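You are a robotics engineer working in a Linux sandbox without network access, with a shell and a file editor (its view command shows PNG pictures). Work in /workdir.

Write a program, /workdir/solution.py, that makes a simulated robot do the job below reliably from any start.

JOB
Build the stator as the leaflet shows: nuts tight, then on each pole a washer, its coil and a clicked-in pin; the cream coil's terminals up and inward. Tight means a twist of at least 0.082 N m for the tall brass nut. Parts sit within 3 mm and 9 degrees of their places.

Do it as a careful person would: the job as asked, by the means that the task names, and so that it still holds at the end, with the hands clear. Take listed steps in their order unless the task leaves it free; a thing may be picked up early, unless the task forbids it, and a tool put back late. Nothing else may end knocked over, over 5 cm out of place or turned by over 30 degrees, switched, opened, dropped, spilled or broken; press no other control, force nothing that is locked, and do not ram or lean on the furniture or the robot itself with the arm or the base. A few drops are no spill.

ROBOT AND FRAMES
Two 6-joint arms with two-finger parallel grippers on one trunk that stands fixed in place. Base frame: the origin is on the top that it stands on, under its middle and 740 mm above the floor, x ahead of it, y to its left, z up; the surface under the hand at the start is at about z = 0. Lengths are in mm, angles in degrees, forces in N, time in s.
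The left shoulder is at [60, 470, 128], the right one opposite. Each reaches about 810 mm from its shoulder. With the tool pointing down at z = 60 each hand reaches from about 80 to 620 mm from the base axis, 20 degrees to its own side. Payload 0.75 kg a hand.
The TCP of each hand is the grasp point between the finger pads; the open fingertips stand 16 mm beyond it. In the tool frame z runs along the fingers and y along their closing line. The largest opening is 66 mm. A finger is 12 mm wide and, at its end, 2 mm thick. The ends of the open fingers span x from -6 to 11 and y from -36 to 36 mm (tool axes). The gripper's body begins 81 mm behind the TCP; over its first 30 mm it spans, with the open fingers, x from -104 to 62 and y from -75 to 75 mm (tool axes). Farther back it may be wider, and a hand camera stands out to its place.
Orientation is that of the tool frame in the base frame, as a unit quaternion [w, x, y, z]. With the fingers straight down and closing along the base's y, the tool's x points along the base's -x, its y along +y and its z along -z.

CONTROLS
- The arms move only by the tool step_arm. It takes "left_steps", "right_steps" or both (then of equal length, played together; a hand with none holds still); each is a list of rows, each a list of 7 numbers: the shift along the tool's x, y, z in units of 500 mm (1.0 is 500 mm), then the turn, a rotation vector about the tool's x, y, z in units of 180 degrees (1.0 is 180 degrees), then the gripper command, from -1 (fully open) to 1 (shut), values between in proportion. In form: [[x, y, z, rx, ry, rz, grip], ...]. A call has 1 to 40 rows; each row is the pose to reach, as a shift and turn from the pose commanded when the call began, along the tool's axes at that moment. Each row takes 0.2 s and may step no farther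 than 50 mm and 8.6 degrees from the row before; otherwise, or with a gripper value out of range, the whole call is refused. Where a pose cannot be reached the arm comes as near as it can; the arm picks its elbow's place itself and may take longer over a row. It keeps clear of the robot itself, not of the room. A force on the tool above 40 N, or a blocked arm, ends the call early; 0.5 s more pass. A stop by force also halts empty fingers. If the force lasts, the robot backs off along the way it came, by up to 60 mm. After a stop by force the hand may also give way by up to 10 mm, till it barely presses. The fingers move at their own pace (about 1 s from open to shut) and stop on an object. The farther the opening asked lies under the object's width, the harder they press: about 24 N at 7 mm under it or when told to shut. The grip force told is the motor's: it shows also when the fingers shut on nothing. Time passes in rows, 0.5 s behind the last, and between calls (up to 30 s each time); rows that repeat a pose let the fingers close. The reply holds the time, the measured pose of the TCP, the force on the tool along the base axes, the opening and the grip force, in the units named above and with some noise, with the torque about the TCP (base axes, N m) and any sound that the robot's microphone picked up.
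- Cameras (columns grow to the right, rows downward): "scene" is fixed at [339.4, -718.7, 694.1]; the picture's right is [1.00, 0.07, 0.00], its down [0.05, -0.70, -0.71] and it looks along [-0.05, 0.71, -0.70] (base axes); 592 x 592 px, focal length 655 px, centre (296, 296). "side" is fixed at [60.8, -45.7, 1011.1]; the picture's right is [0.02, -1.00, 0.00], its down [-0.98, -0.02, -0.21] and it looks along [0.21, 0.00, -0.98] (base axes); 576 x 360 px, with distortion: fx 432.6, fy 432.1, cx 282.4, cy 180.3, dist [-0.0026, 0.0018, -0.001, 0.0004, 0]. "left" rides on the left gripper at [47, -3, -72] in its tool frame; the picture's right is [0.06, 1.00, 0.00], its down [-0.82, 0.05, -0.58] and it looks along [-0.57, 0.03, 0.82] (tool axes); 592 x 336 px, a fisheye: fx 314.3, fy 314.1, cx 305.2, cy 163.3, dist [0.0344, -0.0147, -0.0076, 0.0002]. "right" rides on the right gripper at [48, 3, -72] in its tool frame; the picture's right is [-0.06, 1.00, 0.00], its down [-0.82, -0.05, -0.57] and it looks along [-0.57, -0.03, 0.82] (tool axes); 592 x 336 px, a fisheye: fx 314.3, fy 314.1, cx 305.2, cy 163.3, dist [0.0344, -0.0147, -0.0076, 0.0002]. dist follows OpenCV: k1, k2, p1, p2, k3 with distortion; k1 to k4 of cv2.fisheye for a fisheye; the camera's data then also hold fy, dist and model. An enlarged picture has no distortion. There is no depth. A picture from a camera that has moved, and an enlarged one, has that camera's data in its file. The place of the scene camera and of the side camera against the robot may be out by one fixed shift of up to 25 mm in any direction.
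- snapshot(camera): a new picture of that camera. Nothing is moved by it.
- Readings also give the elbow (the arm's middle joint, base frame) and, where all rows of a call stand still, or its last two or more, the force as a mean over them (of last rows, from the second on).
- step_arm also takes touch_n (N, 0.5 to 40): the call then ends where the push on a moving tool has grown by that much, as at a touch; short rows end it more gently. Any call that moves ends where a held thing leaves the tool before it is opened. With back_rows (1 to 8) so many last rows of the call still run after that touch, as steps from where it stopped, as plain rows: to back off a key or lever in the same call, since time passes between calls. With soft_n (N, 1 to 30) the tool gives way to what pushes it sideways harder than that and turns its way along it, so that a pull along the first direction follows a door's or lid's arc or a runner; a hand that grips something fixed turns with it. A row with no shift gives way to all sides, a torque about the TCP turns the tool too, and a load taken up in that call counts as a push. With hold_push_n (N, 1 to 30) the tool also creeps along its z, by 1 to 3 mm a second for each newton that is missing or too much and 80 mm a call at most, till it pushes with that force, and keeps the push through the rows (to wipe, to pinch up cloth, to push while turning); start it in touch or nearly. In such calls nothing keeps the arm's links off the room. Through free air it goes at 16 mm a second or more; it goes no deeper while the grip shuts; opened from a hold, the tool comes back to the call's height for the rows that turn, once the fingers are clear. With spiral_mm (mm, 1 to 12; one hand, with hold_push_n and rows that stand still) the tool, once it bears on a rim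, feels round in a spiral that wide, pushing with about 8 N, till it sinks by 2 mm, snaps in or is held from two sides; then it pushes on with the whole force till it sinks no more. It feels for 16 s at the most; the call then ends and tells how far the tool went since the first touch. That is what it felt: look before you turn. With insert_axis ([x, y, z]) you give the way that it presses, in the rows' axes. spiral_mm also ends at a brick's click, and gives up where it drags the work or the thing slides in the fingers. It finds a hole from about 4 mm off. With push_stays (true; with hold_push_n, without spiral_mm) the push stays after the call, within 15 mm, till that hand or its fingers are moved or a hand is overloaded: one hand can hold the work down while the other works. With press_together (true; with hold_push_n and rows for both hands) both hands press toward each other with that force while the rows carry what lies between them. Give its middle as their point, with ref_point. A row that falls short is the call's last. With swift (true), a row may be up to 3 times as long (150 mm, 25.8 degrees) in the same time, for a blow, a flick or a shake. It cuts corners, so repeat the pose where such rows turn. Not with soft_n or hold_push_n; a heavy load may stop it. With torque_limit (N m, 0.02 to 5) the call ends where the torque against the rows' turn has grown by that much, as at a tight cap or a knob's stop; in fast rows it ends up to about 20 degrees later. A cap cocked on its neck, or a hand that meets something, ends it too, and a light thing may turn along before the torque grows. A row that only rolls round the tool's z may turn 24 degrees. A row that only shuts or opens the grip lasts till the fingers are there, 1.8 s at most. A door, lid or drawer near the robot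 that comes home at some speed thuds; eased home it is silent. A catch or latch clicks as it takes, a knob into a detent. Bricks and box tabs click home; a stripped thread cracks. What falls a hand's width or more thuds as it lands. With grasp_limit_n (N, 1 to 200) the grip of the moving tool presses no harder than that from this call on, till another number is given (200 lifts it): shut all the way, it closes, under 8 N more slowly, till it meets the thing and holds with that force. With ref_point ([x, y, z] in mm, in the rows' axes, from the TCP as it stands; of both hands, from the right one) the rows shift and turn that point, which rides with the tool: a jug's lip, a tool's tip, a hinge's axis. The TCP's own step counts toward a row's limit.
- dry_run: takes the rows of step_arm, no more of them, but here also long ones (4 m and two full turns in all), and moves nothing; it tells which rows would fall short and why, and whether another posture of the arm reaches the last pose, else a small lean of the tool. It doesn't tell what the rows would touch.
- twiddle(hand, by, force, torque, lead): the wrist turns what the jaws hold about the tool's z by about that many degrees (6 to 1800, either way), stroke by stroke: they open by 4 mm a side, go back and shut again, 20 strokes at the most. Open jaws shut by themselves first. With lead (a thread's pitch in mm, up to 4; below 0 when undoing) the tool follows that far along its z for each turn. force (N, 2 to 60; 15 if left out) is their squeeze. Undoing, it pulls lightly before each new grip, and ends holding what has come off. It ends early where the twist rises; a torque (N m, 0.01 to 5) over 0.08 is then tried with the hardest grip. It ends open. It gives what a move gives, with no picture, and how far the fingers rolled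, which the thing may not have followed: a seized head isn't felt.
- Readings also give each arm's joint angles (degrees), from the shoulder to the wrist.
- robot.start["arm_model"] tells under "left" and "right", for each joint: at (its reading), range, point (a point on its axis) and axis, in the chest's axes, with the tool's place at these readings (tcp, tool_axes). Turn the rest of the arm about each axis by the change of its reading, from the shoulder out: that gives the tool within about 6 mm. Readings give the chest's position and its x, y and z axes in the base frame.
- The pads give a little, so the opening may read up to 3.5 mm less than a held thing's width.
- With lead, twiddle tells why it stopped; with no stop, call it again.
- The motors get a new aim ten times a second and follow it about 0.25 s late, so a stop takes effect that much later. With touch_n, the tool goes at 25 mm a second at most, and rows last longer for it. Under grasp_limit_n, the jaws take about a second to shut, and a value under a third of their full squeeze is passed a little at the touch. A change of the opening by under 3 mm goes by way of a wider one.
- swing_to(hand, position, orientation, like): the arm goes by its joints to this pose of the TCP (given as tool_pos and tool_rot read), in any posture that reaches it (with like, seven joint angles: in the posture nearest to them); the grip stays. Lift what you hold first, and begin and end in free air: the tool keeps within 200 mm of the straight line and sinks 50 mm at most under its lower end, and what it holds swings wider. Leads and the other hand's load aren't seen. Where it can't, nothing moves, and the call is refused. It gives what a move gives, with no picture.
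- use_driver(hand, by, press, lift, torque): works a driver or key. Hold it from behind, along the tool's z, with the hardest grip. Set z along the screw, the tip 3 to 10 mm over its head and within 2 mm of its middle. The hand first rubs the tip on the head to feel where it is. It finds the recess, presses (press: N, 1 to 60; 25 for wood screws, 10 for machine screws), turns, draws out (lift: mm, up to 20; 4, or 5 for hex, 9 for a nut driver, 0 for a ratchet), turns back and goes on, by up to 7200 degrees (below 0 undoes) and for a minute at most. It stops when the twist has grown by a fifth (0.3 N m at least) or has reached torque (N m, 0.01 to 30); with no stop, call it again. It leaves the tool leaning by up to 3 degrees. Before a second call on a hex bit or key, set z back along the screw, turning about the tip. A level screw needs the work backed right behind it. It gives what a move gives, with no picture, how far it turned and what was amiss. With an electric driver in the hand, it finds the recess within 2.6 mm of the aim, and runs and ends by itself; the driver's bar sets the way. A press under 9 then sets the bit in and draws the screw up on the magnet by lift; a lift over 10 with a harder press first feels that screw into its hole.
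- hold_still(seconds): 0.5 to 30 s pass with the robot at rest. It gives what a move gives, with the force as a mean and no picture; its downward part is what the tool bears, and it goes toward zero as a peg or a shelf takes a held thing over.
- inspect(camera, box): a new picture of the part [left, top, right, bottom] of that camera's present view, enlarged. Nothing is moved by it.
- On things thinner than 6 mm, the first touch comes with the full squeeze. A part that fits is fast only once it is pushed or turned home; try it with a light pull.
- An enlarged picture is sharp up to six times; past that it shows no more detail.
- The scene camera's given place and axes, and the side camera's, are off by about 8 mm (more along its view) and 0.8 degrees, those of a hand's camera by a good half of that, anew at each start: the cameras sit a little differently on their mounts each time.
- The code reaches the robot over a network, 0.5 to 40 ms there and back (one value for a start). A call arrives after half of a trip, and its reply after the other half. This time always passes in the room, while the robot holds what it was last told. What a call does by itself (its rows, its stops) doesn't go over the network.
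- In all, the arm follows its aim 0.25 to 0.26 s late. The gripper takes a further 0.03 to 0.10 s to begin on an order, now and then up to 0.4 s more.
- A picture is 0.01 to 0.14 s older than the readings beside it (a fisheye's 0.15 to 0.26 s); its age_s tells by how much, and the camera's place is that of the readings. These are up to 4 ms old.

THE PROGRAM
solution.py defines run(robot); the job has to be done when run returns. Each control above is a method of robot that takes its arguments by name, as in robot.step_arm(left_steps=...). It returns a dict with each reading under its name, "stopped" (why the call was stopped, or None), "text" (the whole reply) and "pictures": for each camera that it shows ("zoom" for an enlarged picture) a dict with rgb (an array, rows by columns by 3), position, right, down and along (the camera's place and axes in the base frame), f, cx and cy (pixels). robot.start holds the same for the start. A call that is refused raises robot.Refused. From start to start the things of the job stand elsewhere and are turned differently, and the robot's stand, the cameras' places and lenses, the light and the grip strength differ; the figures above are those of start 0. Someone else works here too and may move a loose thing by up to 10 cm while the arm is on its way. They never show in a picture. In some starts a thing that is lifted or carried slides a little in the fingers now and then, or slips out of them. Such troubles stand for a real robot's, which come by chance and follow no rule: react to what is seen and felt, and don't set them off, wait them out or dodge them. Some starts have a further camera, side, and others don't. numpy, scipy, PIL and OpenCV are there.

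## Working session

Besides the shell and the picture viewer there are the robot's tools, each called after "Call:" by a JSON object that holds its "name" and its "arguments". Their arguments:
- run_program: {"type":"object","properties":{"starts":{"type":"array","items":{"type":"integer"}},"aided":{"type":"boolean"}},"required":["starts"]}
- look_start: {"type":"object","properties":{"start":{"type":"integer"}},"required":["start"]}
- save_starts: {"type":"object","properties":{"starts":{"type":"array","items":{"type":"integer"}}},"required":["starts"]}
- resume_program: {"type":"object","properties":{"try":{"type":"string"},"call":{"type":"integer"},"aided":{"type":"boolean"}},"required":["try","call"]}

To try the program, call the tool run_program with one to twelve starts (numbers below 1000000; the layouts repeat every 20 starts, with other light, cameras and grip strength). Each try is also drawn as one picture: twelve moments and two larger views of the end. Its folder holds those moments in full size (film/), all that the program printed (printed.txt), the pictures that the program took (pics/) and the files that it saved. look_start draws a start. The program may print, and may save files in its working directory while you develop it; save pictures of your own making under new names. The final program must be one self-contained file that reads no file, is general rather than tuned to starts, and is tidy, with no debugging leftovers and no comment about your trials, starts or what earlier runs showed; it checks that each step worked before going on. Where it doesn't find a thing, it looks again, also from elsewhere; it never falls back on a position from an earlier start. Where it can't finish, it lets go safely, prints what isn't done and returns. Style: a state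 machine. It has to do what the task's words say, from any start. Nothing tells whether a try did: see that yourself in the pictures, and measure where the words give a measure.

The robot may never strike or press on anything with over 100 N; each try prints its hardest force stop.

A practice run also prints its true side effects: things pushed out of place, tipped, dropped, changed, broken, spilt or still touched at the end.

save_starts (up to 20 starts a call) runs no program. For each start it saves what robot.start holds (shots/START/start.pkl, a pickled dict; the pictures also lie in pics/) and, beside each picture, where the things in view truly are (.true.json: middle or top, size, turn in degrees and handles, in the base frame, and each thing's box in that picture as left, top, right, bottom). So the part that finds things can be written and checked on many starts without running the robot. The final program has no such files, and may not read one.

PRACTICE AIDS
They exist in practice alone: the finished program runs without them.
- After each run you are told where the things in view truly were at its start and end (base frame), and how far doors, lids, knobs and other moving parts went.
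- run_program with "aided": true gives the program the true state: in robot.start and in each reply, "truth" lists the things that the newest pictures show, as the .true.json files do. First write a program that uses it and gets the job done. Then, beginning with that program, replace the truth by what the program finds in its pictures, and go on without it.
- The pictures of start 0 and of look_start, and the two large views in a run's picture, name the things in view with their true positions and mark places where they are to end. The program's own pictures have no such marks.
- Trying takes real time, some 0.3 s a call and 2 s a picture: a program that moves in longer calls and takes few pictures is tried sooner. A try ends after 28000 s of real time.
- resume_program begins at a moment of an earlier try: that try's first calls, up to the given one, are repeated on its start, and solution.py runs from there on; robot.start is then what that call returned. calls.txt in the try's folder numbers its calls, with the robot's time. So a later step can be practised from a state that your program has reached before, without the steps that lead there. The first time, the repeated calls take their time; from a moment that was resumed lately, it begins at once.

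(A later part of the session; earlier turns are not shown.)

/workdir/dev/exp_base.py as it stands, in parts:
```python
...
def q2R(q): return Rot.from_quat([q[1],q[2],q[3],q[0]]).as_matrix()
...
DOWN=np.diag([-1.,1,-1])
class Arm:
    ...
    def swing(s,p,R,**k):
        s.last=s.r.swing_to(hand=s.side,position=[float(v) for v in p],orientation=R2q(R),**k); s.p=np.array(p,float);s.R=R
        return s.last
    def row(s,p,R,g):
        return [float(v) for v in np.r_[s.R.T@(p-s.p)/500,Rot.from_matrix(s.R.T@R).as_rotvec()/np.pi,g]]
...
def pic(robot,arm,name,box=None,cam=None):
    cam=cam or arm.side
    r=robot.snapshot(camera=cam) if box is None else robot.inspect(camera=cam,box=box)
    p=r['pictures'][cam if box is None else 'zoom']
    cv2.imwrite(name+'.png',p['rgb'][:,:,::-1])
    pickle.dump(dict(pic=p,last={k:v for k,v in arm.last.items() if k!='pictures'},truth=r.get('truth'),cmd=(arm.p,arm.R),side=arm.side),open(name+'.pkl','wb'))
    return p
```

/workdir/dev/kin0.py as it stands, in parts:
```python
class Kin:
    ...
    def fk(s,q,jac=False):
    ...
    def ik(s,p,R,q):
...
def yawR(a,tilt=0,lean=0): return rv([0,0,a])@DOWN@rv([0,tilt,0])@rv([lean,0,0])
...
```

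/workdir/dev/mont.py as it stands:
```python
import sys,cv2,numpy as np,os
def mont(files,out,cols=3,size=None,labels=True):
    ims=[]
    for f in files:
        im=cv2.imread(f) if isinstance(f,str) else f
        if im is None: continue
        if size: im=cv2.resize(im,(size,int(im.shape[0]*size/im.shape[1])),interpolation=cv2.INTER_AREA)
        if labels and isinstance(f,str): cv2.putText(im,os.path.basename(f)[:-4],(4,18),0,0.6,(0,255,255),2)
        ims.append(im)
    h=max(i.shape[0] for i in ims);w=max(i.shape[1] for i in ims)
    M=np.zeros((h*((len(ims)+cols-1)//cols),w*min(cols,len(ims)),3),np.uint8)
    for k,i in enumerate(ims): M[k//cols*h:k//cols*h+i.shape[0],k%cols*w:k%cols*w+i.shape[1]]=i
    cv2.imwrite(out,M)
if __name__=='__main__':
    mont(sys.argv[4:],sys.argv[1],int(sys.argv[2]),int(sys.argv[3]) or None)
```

View /workdir/pics/a.png

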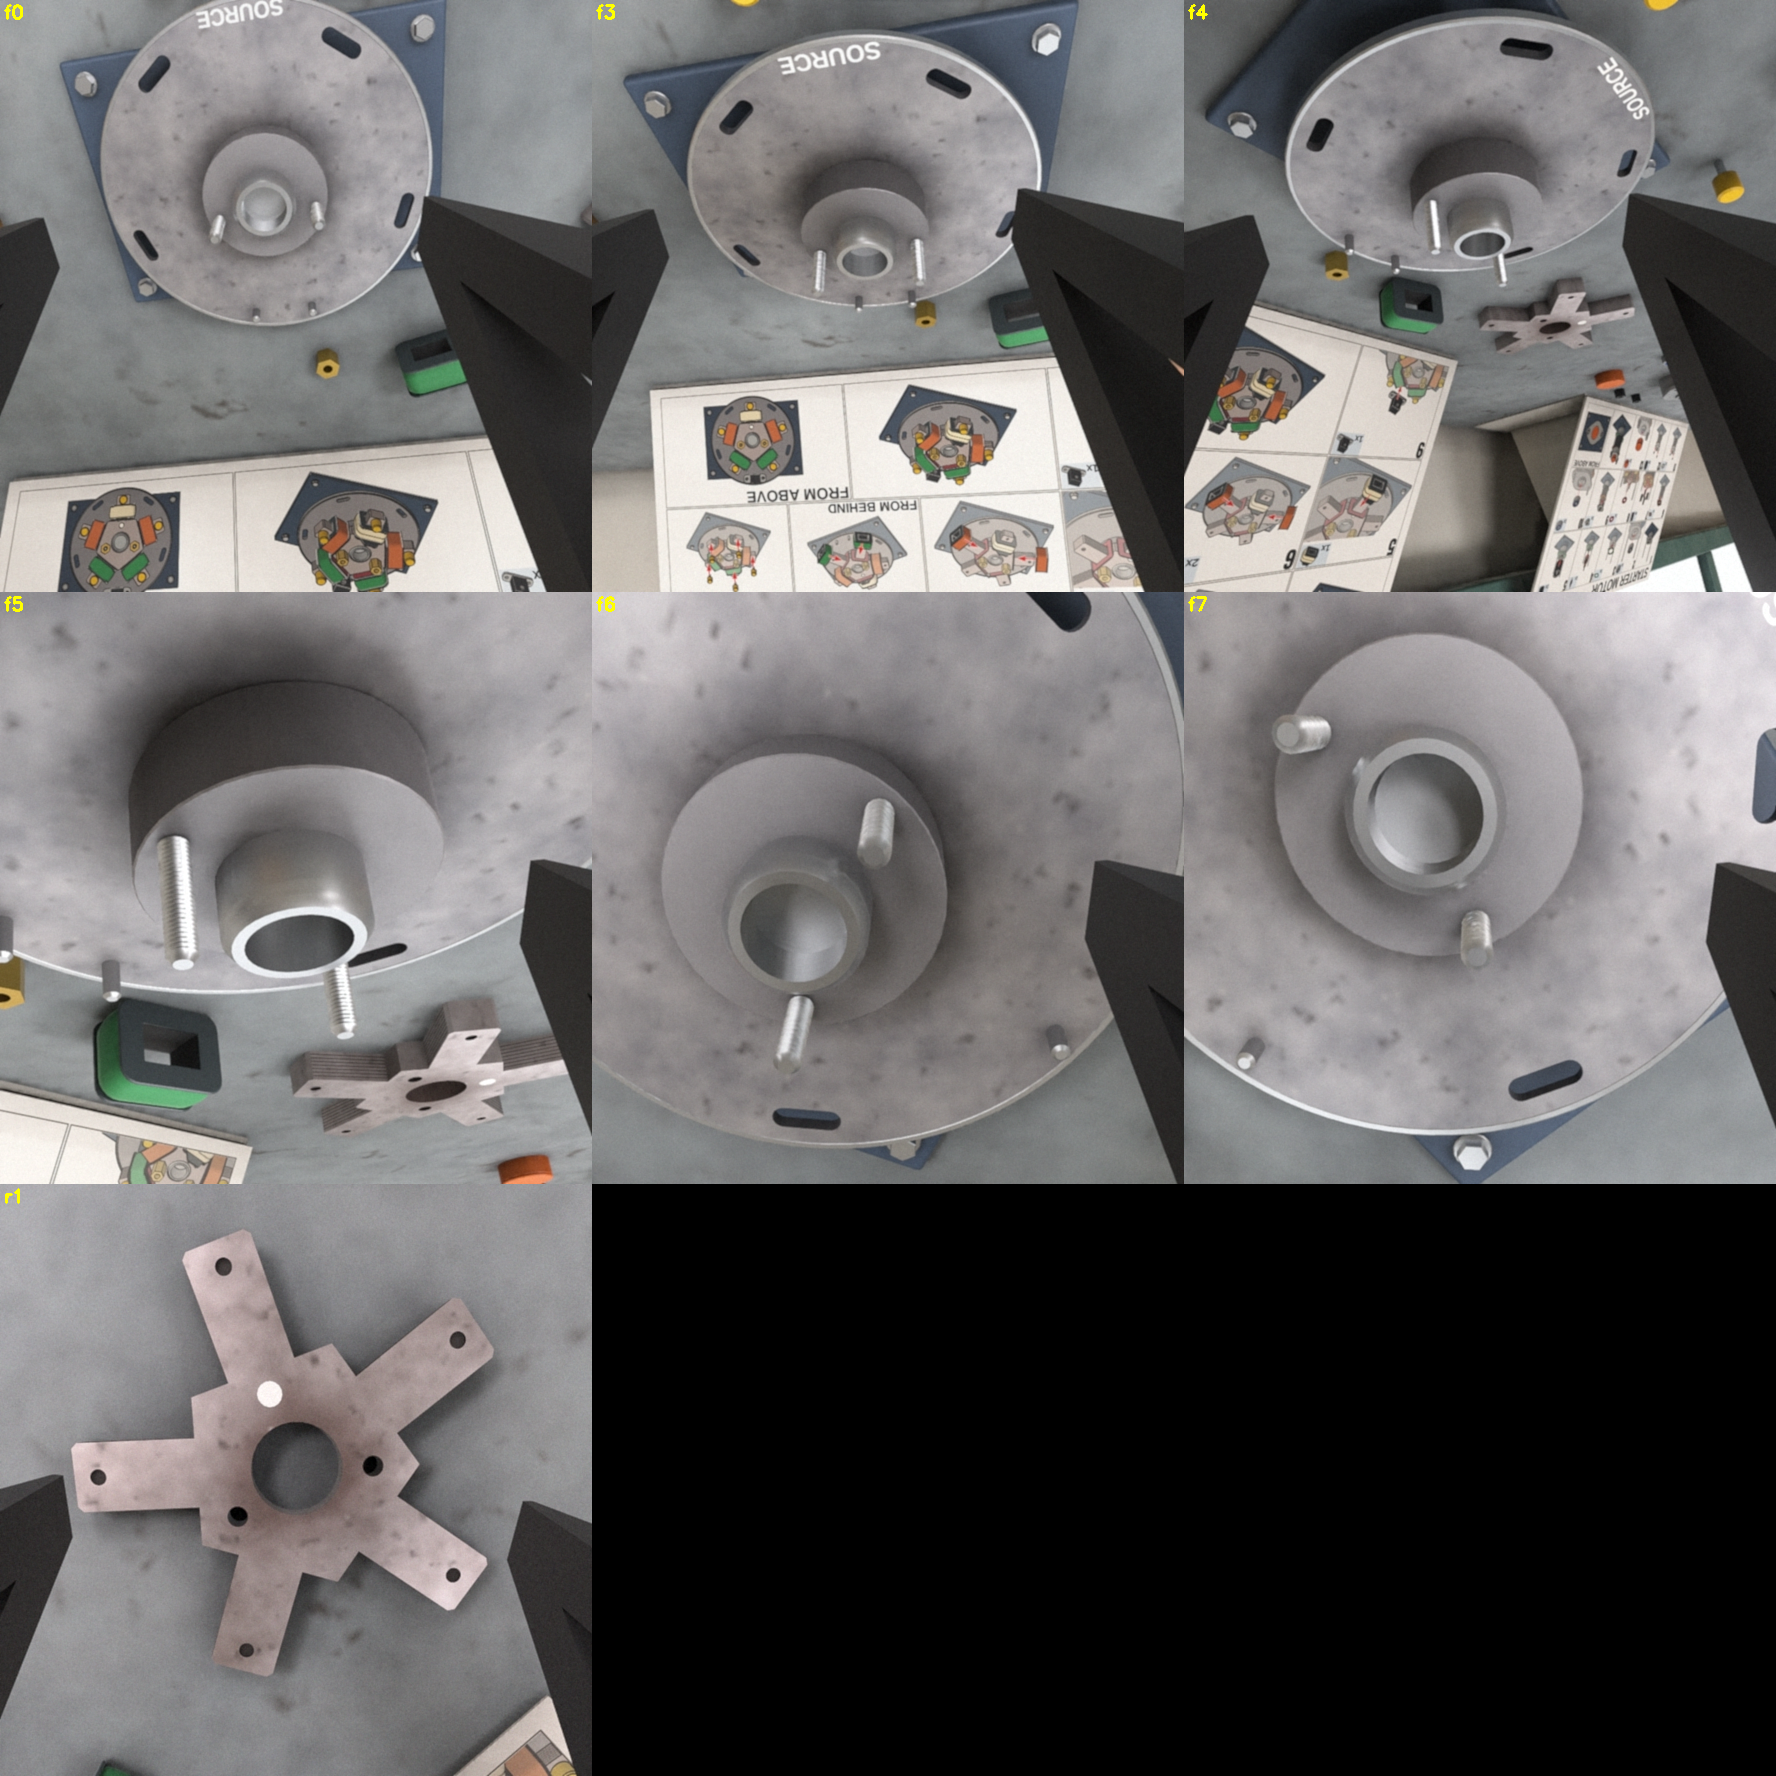

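View /workdir/pics/b.png

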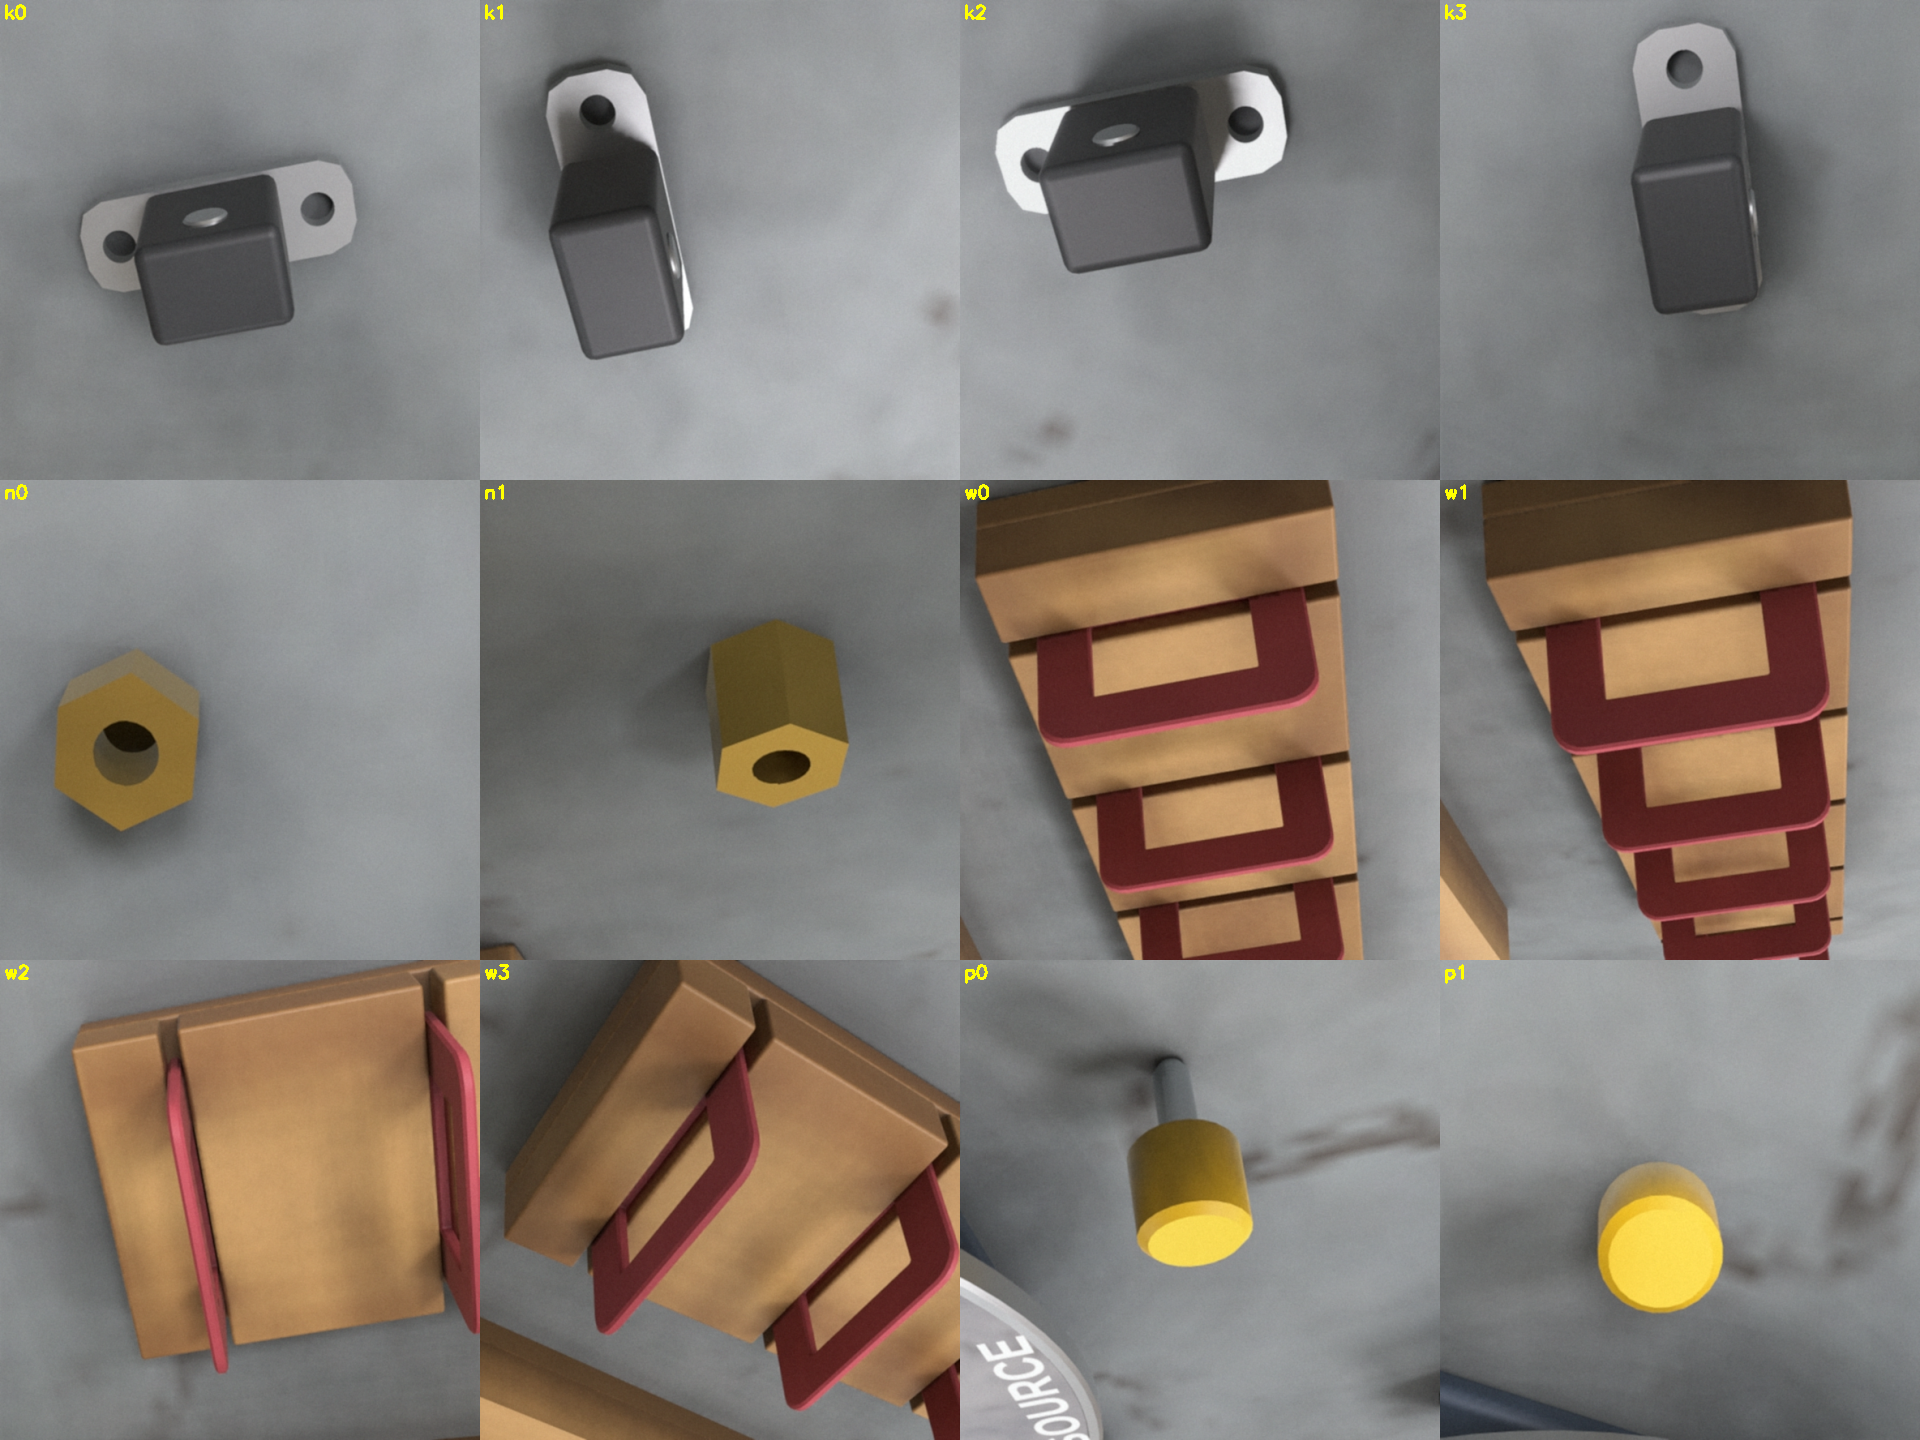

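View /workdir/pics/c.png

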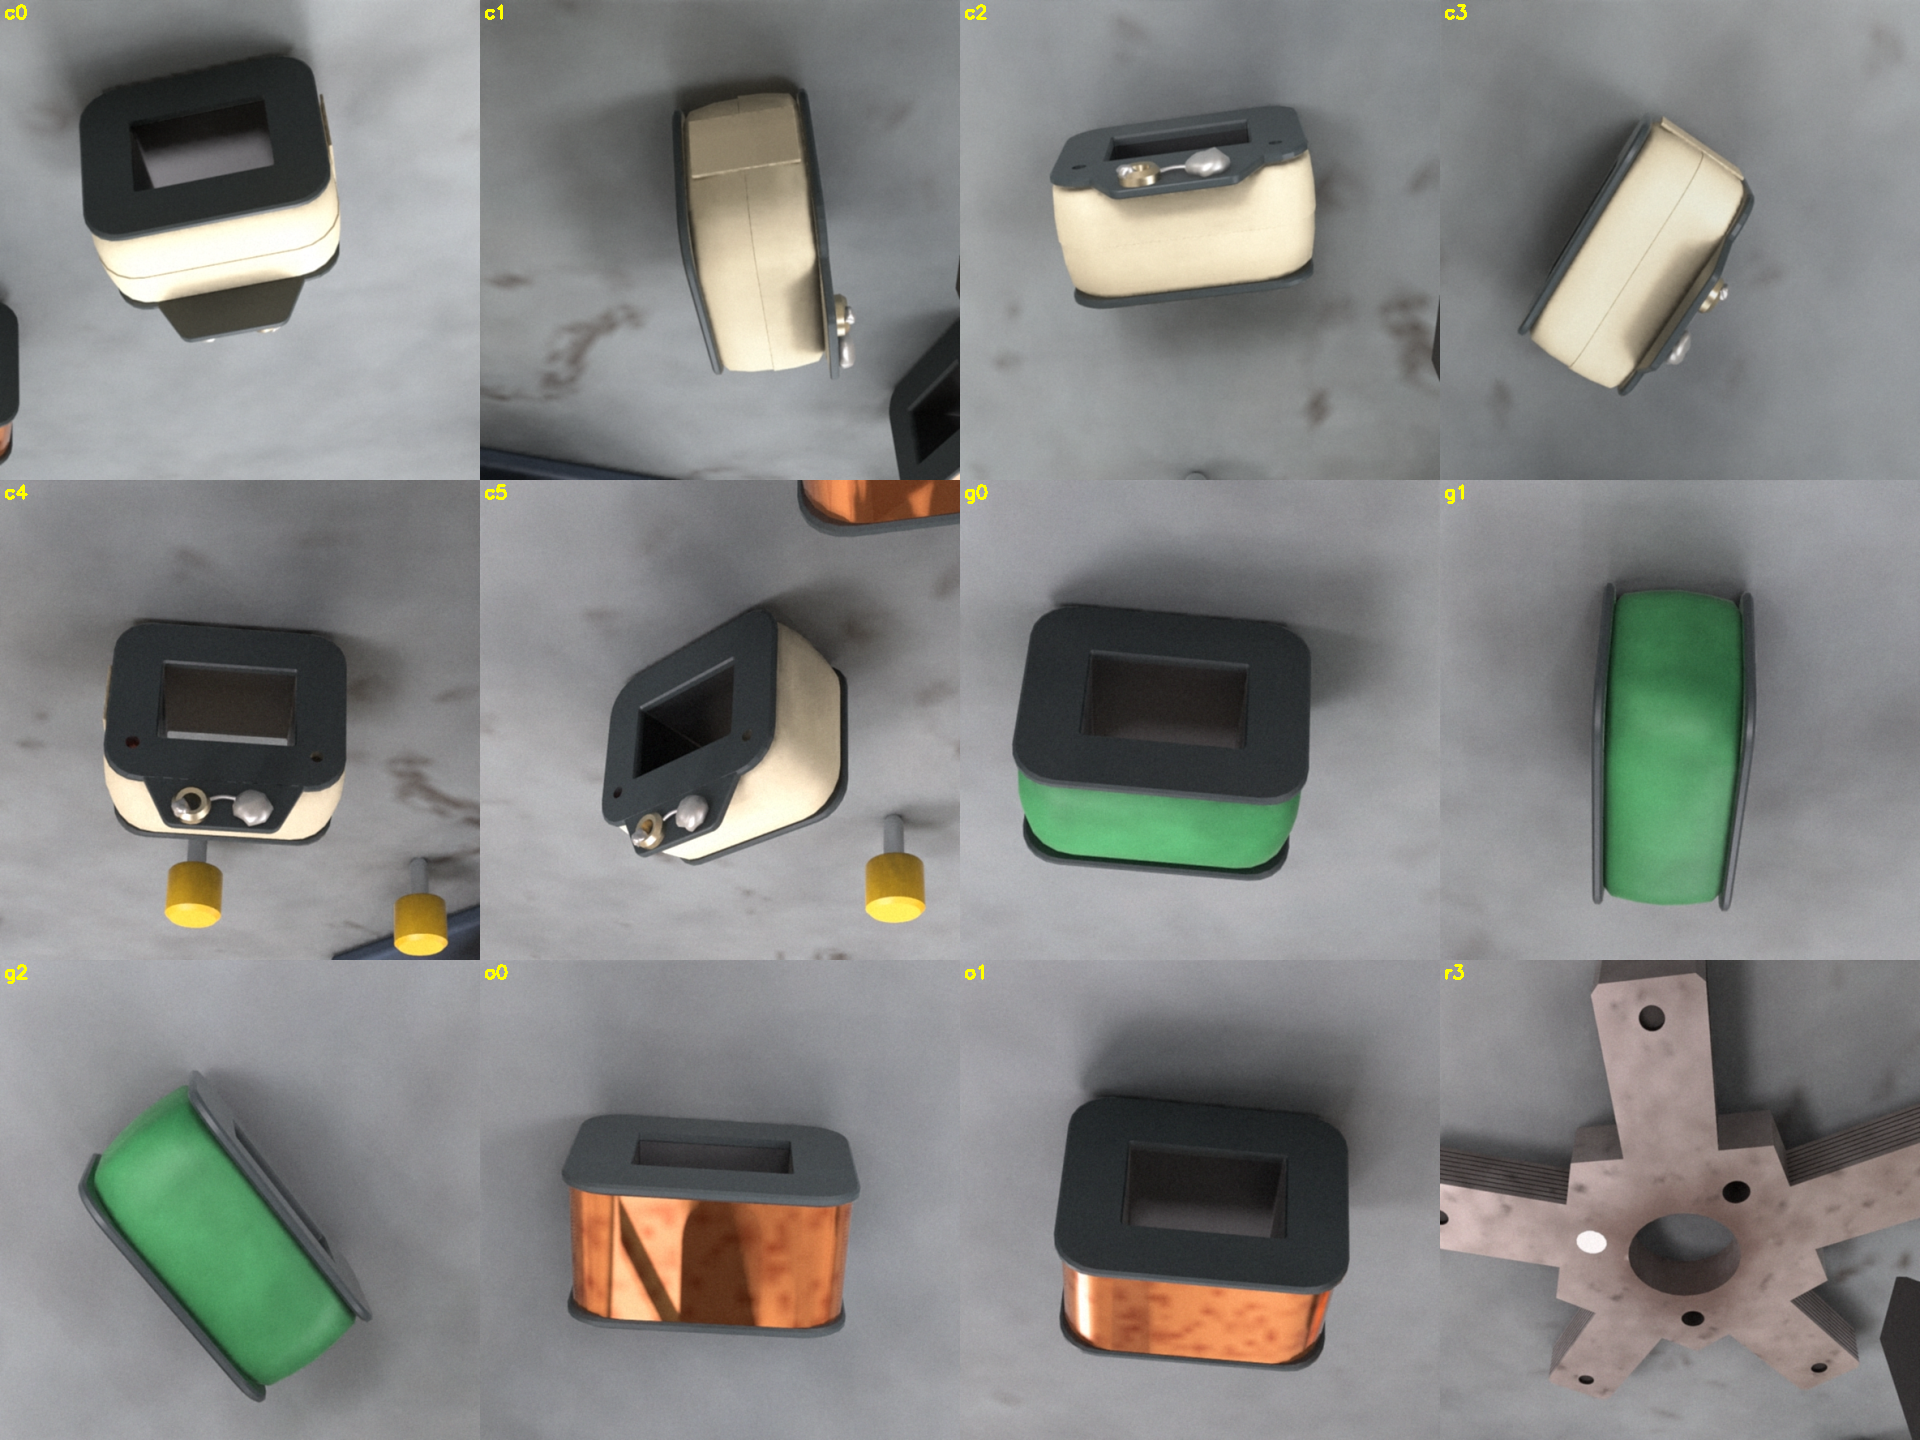

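```bash
cd /workdir; cat dev/exp_base.py dev/kin0.py > solution.py; cat >> solution.py <<'EOF'
def run(robot):
    t0=time.time()
    L=Arm(robot,'left');A=Arm(robot,'right');K=Kin(robot.start,'right')
    pickle.dump({k:v for k,v in robot.start.items()},open('start.pkl','wb'))
    L.swing([250,330,250],DOWN)
    A.swing([330,-70,150],yawR(55,-15))
    q0=K.ik(A.p,A.R,np.array(A.last['right_joint angles'])[K.IDX]);log=[]
    def jgo(qs,tag,g=-1):
        P=[K.fk(q) for q in qs]
        A.last=robot.step_arm(right_steps=[A.row(p,R,g) for p,R in P]);A.p,A.R=P[-1]
        log.append((tag,qs[-1],{k:v for k,v in A.last.items() if k not in('pictures','truth')}))
    def hold(tag):
        A.last=robot.hold_still(seconds=2);log.append((tag,log[-1][1],{k:v for k,v in A.last.items() if k not in('pictures','truth')}))
    S=np.array([1,-1,1,1,1,1.])
    box=[137,0,473,336]
    q=q0.copy()
    for d,n in((1,16),(-1,24)):
        for i in range(n):
            q=q+d*0.2*S;jgo([q],'ramp')
        pic(robot,A,'ramp%d'%(d+1),box)
        hold('hold');hold('hold')
    rng=np.random.default_rng(1)
    for sg in(1,-1):
      for k in range(6):
        dq=rng.uniform(-.3,.3,6);b=sg*S*np.array([1.2,2.5,2.5,3,3,3])
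        jgo([q0+dq-b]*2+[q0+dq-b*f for f in(.6,.3,.15,0)],'uni%d'%sg)
        if k<2: pic(robot,A,'uni%d_%d'%(sg+1,k),box)
    for k in range(8):
        dq=rng.uniform(-.5,.5,6);b=S*np.array([.6,1.6,1.6,1.6,1.6,1.6])
        jgo([q0+dq+b*(-1)**i*(1-i/11) for i in range(12)],'dith1')
        if k<2: pic(robot,A,'dith%d'%k,box)
    for k in range(6):
        dq=rng.uniform(-.5,.5,6);b=S*np.array([.6,1.6,1.6,1.6,1.6,1.6])
        jgo([q0+dq+b*(-1)**(i//2)*(1-i//2/9) for i in range(20)],'dith2')
    for k,g in enumerate((-0.5,0,0.5,1)):
        jgo([q0]*5,'g',g);pic(robot,A,'fing%d'%k,box)
    pickle.dump(log,open('log.pkl','wb'))
    print(t0%1e5,time.time()-t0)
EOF
cp solution.py dev/exp_fric.py
```

```text
(no output)
```

Call:
{"name": "run_program", "arguments": {"starts": [0,1,4,10], "aided": true}}

```text
start 0: the program ran to its end; ended at 121 s after 88 calls; force stops 0; side effects: none; picture: runs/006_start0/film.png
truly, at the start (base frame, mm): five-pole core middle [424.0, 154.0, 6.0], turned -114.0 degrees; red pole washer middle [288.0, -194.0, 19.0], turned -86.0 degrees; cream source coil middle [180.0, -41.0, 18.0], turned -53.0 degrees; red pole washer middle [290.0, -226.0, 19.0], turned -86.0 degrees; copper lighting coil middle [218.0, 130.0, 15.0], turned 35.0 degrees; red pole washer middle [292.0, -258.0, 19.0], turned -86.0 degrees; green charging coil middle [245.0, 286.0, 15.0], turned 74.0 degrees; red pole washer middle [295.0, -290.0, 19.0], turned -86.0 degrees; green charging coil middle [463.0, 28.0, 15.0], turned 13.0 degrees; red pole washer middle [297.0, -322.0, 19.0], turned -86.0 degrees; copper lighting coil middle [211.0, 29.0, 15.0], turned -79.0 degrees; black pickup middle [78.0, -301.0, 14.0], turned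 126.0 degrees; tall brass nut middle [462.0, -31.0, 6.0], turned 74.0 degrees; tall brass nut middle [395.0, -393.0, 6.0], turned 136.0 degrees; yellow locking pin middle [259.0, -71.0, 11.0], turned -61.0 degrees; yellow locking pin middle [272.0, 55.0, 11.0], turned 102.0 degrees
truly, at the end (base frame, mm): five-pole core middle [424.0, 154.0, 6.0], turned -114.0 degrees; red pole washer middle [288.0, -194.0, 19.0], turned -86.0 degrees; cream source coil middle [180.0, -41.0, 18.0], turned -53.0 degrees; red pole washer middle [290.0, -226.0, 19.0], turned -86.0 degrees; copper lighting coil middle [218.0, 130.0, 15.0], turned 35.0 degrees; red pole washer middle [292.0, -258.0, 19.0], turned -86.0 degrees; green charging coil middle [245.0, 286.0, 15.0], turned 74.0 degrees; red pole washer middle [295.0, -290.0, 19.0], turned -86.0 degrees; green charging coil middle [463.0, 28.0, 15.0], turned 13.0 degrees; red pole washer middle [297.0, -322.0, 19.0], turned -86.0 degrees; copper lighting coil middle [211.0, 29.0, 15.0], turned -79.0 degrees; black pickup middle [78.0, -301.0, 14.0], turned 126.0 degrees; tall brass nut middle [462.0, -31.0, 6.0], turned 74.0 degrees; tall brass nut middle [395.0, -393.0, 6.0], turned 136.0 degrees; yellow locking pin middle [259.0, -71.0, 11.0], turned -61.0 degrees; yellow locking pin middle [272.0, 55.0, 11.0], turned 102.0 degrees
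56688.02160358429 113.81978964805603

start 1: the program ran to its end; ended at 122 s after 88 calls; force stops 0; side effects: none; picture: runs/006_start1/film.png
truly, at the start (base frame, mm): five-pole core middle [526.0, 252.0, 6.0], turned 86.0 degrees; red pole washer middle [170.0, -124.0, 19.0], turned -102.0 degrees; cream source coil middle [225.0, 111.0, 18.0], turned -145.0 degrees; red pole washer middle [164.0, -156.0, 19.0], turned -102.0 degrees; copper lighting coil middle [344.0, 147.0, 15.0], turned 92.0 degrees; red pole washer middle [157.0, -187.0, 19.0], turned -102.0 degrees; green charging coil middle [331.0, 189.0, 15.0], turned 86.0 degrees; red pole washer middle [151.0, -218.0, 19.0], turned -102.0 degrees; green charging coil middle [122.0, 294.0, 15.0], turned -23.0 degrees; red pole washer middle [144.0, -249.0, 19.0], turned -102.0 degrees; copper lighting coil middle [451.0, -37.0, 15.0], turned -171.0 degrees; black pickup middle [241.0, -32.0, 14.0], turned -165.0 degrees; tall brass nut middle [316.0, 75.0, 6.0], turned -86.0 degrees; tall brass nut middle [540.0, -325.0, 6.0], turned 84.0 degrees; yellow locking pin middle [446.0, -155.0, 11.0], turned 100.0 degrees; yellow locking pin middle [436.0, -106.0, 11.0], turned 110.0 degrees
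truly, at the end (base frame, mm): five-pole core middle [526.0, 252.0, 6.0], turned 86.0 degrees; red pole washer middle [170.0, -124.0, 19.0], turned -102.0 degrees; cream source coil middle [225.0, 111.0, 18.0], turned -145.0 degrees; red pole washer middle [164.0, -156.0, 19.0], turned -102.0 degrees; copper lighting coil middle [344.0, 147.0, 15.0], turned 92.0 degrees; red pole washer middle [157.0, -187.0, 19.0], turned -102.0 degrees; green charging coil middle [331.0, 189.0, 15.0], turned 86.0 degrees; red pole washer middle [151.0, -218.0, 19.0], turned -102.0 degrees; green charging coil middle [122.0, 294.0, 15.0], turned -23.0 degrees; red pole washer middle [144.0, -249.0, 19.0], turned -102.0 degrees; copper lighting coil middle [451.0, -37.0, 15.0], turned -171.0 degrees; black pickup middle [241.0, -32.0, 14.0], turned -165.0 degrees; tall brass nut middle [316.0, 75.0, 6.0], turned -86.0 degrees; tall brass nut middle [540.0, -325.0, 6.0], turned 84.0 degrees; yellow locking pin middle [446.0, -155.0, 11.0], turned 100.0 degrees; yellow locking pin middle [436.0, -106.0, 11.0], turned 110.0 degrees
56686.64922094345 119.70133709907532

start 4: the program ran to its end; ended at 121 s after 88 calls; force stops 0; side effects: none; picture: runs/006_start4/film.png
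truly, at the start (base frame, mm): five-pole core middle [421.0, 267.0, 6.0], turned 5.0 degrees; red pole washer middle [170.0, -142.0, 19.0], turned -106.0 degrees; cream source coil middle [409.0, 108.0, 18.0], turned -121.0 degrees; red pole washer middle [161.0, -173.0, 19.0], turned -106.0 degrees; copper lighting coil middle [298.0, 261.0, 15.0], turned -171.0 degrees; red pole washer middle [152.0, -204.0, 19.0], turned -106.0 degrees; green charging coil middle [245.0, 131.0, 15.0], turned -136.0 degrees; red pole washer middle [143.0, -234.0, 19.0], turned -106.0 degrees; green charging coil middle [254.0, 38.0, 15.0], turned -157.0 degrees; red pole washer middle [135.0, -265.0, 19.0], turned -106.0 degrees; copper lighting coil middle [130.0, -54.0, 15.0], turned 53.0 degrees; black pickup middle [476.0, -227.0, 14.0], turned 42.0 degrees; tall brass nut middle [462.0, -378.0, 6.0], turned -129.0 degrees; tall brass nut middle [348.0, -368.0, 6.0], turned -164.0 degrees; yellow locking pin middle [440.0, 38.0, 11.0], turned 88.0 degrees; yellow locking pin middle [345.0, 118.0, 11.0], turned -88.0 degrees
truly, at the end (base frame, mm): five-pole core middle [421.0, 267.0, 6.0], turned 5.0 degrees; red pole washer middle [170.0, -142.0, 19.0], turned -106.0 degrees; cream source coil middle [409.0, 108.0, 18.0], turned -121.0 degrees; red pole washer middle [161.0, -173.0, 19.0], turned -106.0 degrees; copper lighting coil middle [298.0, 261.0, 15.0], turned -171.0 degrees; red pole washer middle [152.0, -204.0, 19.0], turned -106.0 degrees; green charging coil middle [245.0, 131.0, 15.0], turned -136.0 degrees; red pole washer middle [143.0, -234.0, 19.0], turned -106.0 degrees; green charging coil middle [254.0, 38.0, 15.0], turned -157.0 degrees; red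 pole washer middle [135.0, -265.0, 19.0], turned -106.0 degrees; copper lighting coil middle [130.0, -54.0, 15.0], turned 53.0 degrees; black pickup middle [476.0, -227.0, 14.0], turned 42.0 degrees; tall brass nut middle [462.0, -378.0, 6.0], turned -129.0 degrees; tall brass nut middle [348.0, -368.0, 6.0], turned -164.0 degrees; yellow locking pin middle [440.0, 38.0, 11.0], turned 88.0 degrees; yellow locking pin middle [345.0, 118.0, 11.0], turned -88.0 degrees
56683.58461642265 114.92765021324158

start 10: the program ran to its end; ended at 121 s after 88 calls; force stops 0; side effects: none; picture: runs/006_start10/film.png
truly, at the start (base frame, mm): five-pole core middle [58.0, 148.0, 6.0], turned 26.0 degrees; red pole washer middle [196.0, -156.0, 19.0], turned -113.0 degrees; cream source coil middle [396.0, 1.0, 18.0], turned 139.0 degrees; red pole washer middle [183.0, -186.0, 19.0], turned -113.0 degrees; copper lighting coil middle [128.0, -34.0, 15.0], turned 79.0 degrees; red pole washer middle [171.0, -215.0, 19.0], turned -113.0 degrees; green charging coil middle [216.0, 0.0, 15.0], turned -10.0 degrees; red pole washer middle [158.0, -245.0, 19.0], turned -113.0 degrees; green charging coil middle [386.0, 212.0, 15.0], turned -22.0 degrees; red pole washer middle [146.0, -274.0, 19.0], turned -113.0 degrees; copper lighting coil middle [181.0, -91.0, 15.0], turned -60.0 degrees; black pickup middle [55.0, -231.0, 14.0], turned 170.0 degrees; tall brass nut middle [193.0, -47.0, 6.0], turned -70.0 degrees; tall brass nut middle [431.0, -173.0, 6.0], turned 2.0 degrees; yellow locking pin middle [400.0, 76.0, 6.0], turned 125.0 degrees; yellow locking pin middle [425.0, 93.0, 11.0], turned -32.0 degrees
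truly, at the end (base frame, mm): five-pole core middle [58.0, 148.0, 6.0], turned 26.0 degrees; red pole washer middle [196.0, -156.0, 19.0], turned -113.0 degrees; cream source coil middle [396.0, 1.0, 18.0], turned 139.0 degrees; red pole washer middle [183.0, -186.0, 19.0], turned -113.0 degrees; copper lighting coil middle [128.0, -34.0, 15.0], turned 79.0 degrees; red pole washer middle [171.0, -215.0, 19.0], turned -113.0 degrees; green charging coil middle [216.0, 0.0, 15.0], turned -10.0 degrees; red pole washer middle [158.0, -245.0, 19.0], turned -113.0 degrees; green charging coil middle [386.0, 212.0, 15.0], turned -22.0 degrees; red pole washer middle [146.0, -274.0, 19.0], turned -113.0 degrees; copper lighting coil middle [181.0, -91.0, 15.0], turned -60.0 degrees; black pickup middle [55.0, -231.0, 14.0], turned 170.0 degrees; tall brass nut middle [193.0, -47.0, 6.0], turned -70.0 degrees; tall brass nut middle [431.0, -173.0, 6.0], turned 2.0 degrees; yellow locking pin middle [400.0, 76.0, 6.0], turned 125.0 degrees; yellow locking pin middle [425.0, 93.0, 11.0], turned -32.0 degrees
56684.72008109093 121.8369710445404
```

```bash
cd /workdir; cat > dev/an_fric.py <<'EOF'
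exec(open('dev/exp_base.py').read());exec(open('dev/kin0.py').read())
import sys
def refine(K,l,side='right'):
    q=np.array(l[side+'_joint angles'])[K.IDX];p,R,J=K.fk(q,True)
    e=np.r_[np.array(l[side+'_tool_pos'])-p,np.degrees(Rot.from_matrix(q2R(l[side+'_tool_rot'])@R.T).as_rotvec())]
    W=np.r_[[1/.1]*3,[1/.05]*3]
    A=J*W[:,None];d=np.linalg.solve(A.T@A+np.eye(6)/.03**2,A.T@(e*W))
    return q+d,e
H=300;img=np.full((H*4,1800,3),255,np.uint8)
for si,s in enumerate((0,1,4,10)):
    st=pickle.load(open(f'runs/006_start{s}/start.pkl','rb'));K=Kin(st,'right')
    log=pickle.load(open(f'runs/006_start{s}/log.pkl','rb'))
    Q=np.array([refine(K,l)[0] for t,c,l in log]);E=np.array([refine(K,l)[1] for t,c,l in log]);C=np.array([c for t,c,l in log]);T=np.array([t for t,c,l in log])
    print(s,'fk err',E.mean(0),E.std(0))
    for t in('uni1','uni-1','dith1','dith2'):
        m=T==t;P=np.array([np.array(l['right_tool_pos'])-K.fk(c)[0] for tt,c,l in log if tt==t])
        print('  ',t,(Q-C)[m].mean(0),(Q-C)[m].std(0),'xyz',P.mean(0),P.std(0))
    for j in range(6):
        x=(C[:44,j]-C[0,j]);y=Q[:44,j]-C[0,j];x0=x.mean()
        pts=np.c_[150+300*j+(x-x0)*45,si*H+150-(y-x0)*45].astype(int)
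        cv2.line(img,(300*j,si*H+300),(300*j+300,si*H),(200,200,200))
        cv2.polylines(img,[pts],False,(255,0,0))
        for p in pts:cv2.circle(img,tuple(p),2,(0,0,255))
cv2.imwrite('pics/a.png',img)
EOF
python3 dev/an_fric.py
```

```text
0 fk err [ 0.04  0.02 -0.06  0.01  0.01  0.01] [0.24 0.23 0.29 0.06 0.06 0.05]
   uni1 [-0.09  2.24 -0.07 -0.22 -0.22 -0.23] [0.06 0.06 0.12 0.15 0.14 0.11] xyz [  2.11   0.52 -18.31] [0.38 0.31 0.57]
   uni-1 [0.06 0.2  0.91 0.28 0.2  0.11] [0.09 0.09 0.15 0.16 0.08 0.15] xyz [-3.75 -3.13 -7.33] [0.14 0.74 0.29]
   dith1 [ 0.01  1.15  0.32  0.09 -0.02 -0.01] [0.03 0.29 0.07 0.1  0.18 0.12] xyz [ -0.85  -0.6  -11.56] [0.29 0.55 2.47]
   dith2 [-0.    1.28  0.23  0.01  0.05  0.02] [0.08 0.16 0.12 0.1  0.13 0.12] xyz [ -0.45  -0.7  -12.15] [0.72 0.43 1.53]
1 fk err [ 0.15  0.22 -0.15 -0.    0.   -0.02] [0.28 0.22 0.34 0.06 0.06 0.06]
   uni1 [-0.14  2.44 -0.06 -0.08 -0.2  -0.26] [0.06 0.16 0.21 0.07 0.17 0.08] xyz [  2.04   0.52 -20.04] [0.55 0.35 1.28]
   uni-1 [0.13 0.24 0.72 0.19 0.4  0.23] [0.02 0.05 0.07 0.11 0.13 0.06] xyz [-3.87 -2.66 -6.68] [0.54 0.2  0.59]
   dith1 [0.02 1.07 0.58 0.01 0.03 0.02] [0.03 0.33 0.22 0.11 0.19 0.08] xyz [ -1.47  -1.74 -12.52] [0.44 1.04 2.8 ]
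   dith2 [0.02 1.21 0.43 0.08 0.09 0.04] [0.07 0.15 0.07 0.07 0.15 0.04] xyz [ -1.36  -1.24 -12.85] [0.5  0.55 1.36]
4 fk err [-0.11 -0.08  0.19 -0.   -0.    0.01] [0.26 0.23 0.31 0.07 0.05 0.05]
   uni1 [-0.1   2.67 -0.22 -0.17 -0.17 -0.19] [0.08 0.1  0.17 0.14 0.13 0.12] xyz [  2.31   0.94 -21.01] [0.36 0.85 0.63]
   uni-1 [0.11 0.16 0.85 0.24 0.24 0.12] [0.14 0.12 0.19 0.21 0.16 0.22] xyz [-3.93 -2.9  -6.56] [0.74 0.62 0.34]
   dith1 [0.05 1.25 0.28 0.03 0.06 0.01] [0.04 0.29 0.15 0.11 0.11 0.12] xyz [ -1.09  -0.64 -12.19] [0.39 0.64 2.89]
   dith2 [0.06 1.35 0.38 0.03 0.   0.04] [0.16 0.08 0.23 0.14 0.05 0.27] xyz [ -1.25  -0.87 -13.64] [1.13 1.01 1.28]
10 fk err [ 0.07 -0.07  0.22 -0.   -0.   -0.01] [0.22 0.22 0.31 0.06 0.07 0.06]
   uni1 [-0.15  2.33 -0.14 -0.12 -0.29 -0.25] [0.11 0.14 0.17 0.09 0.21 0.17] xyz [  2.54   0.85 -18.59] [0.74 0.69 0.81]
   uni-1 [0.13 0.27 0.86 0.16 0.36 0.24] [0.14 0.15 0.22 0.12 0.19 0.17] xyz [-4.08 -3.18 -7.68] [0.99 0.85 0.78]
   dith1 [-0.01  1.25  0.23  0.04  0.12 -0.06] [0.09 0.27 0.25 0.15 0.16 0.16] xyz [ -0.67  -0.87 -11.94] [0.72 0.74 2.47]
   dith2 [ 0.05  1.02  0.28 -0.01  0.11 -0.  ] [0.08 0.09 0.32 0.07 0.15 0.16] xyz [ -1.03  -0.89 -10.29] [0.54 1.3  1.22]
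```

View /workdir/pics/a.png

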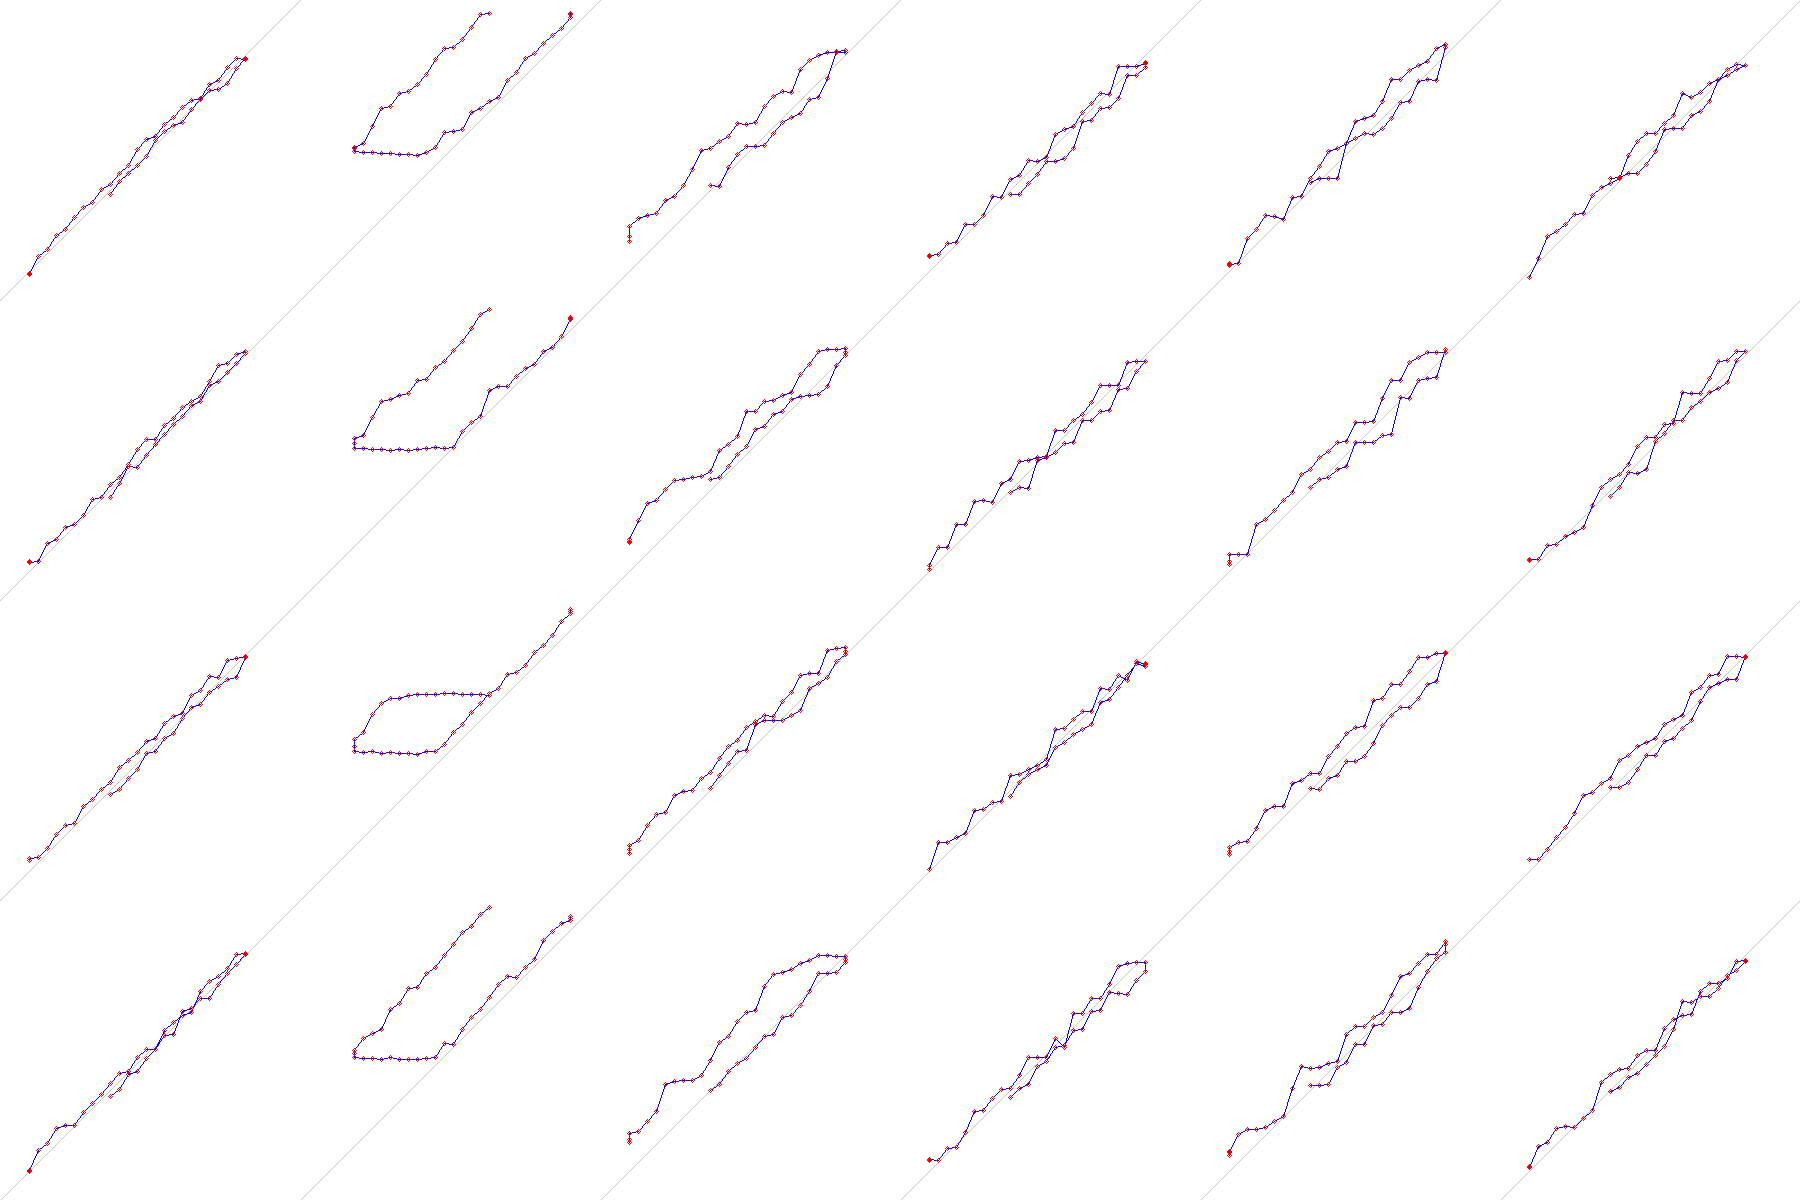

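```bash
cd /workdir; python3 dev/mont.py pics/a.png 3 0 runs/006_start0/dith0.png runs/006_start0/fing[0123].png runs/004_start0/s2.png runs/006_start{1,4,10}/fing1.png; python3 -c "
import pickle
for f in ['006_start0/dith0']+['006_start0/fing%d'%i for i in range(4)]+['004_start0/s2']:
    d=pickle.load(open('runs/'+f+'.pkl','rb'));p=d['pic'];print(p['f'],p['cx'],p['cy'],p['rgb'].shape,d['last']['right_grip_width'],d['last']['right_grasp_force'])"
```

```text
449.8 296.2 285.6 (592, 592, 3) 65.9 0.0
449.8 296.2 285.6 (592, 592, 3) 50.0 0.1
449.8 296.2 285.6 (592, 592, 3) 33.1 0.0
449.8 296.2 285.6 (592, 592, 3) 16.9 0.1
449.8 296.2 285.6 (592, 592, 3) 0.0 18.7
181.7 317.4 288.7 (592, 592, 3) 65.9 0.1
```

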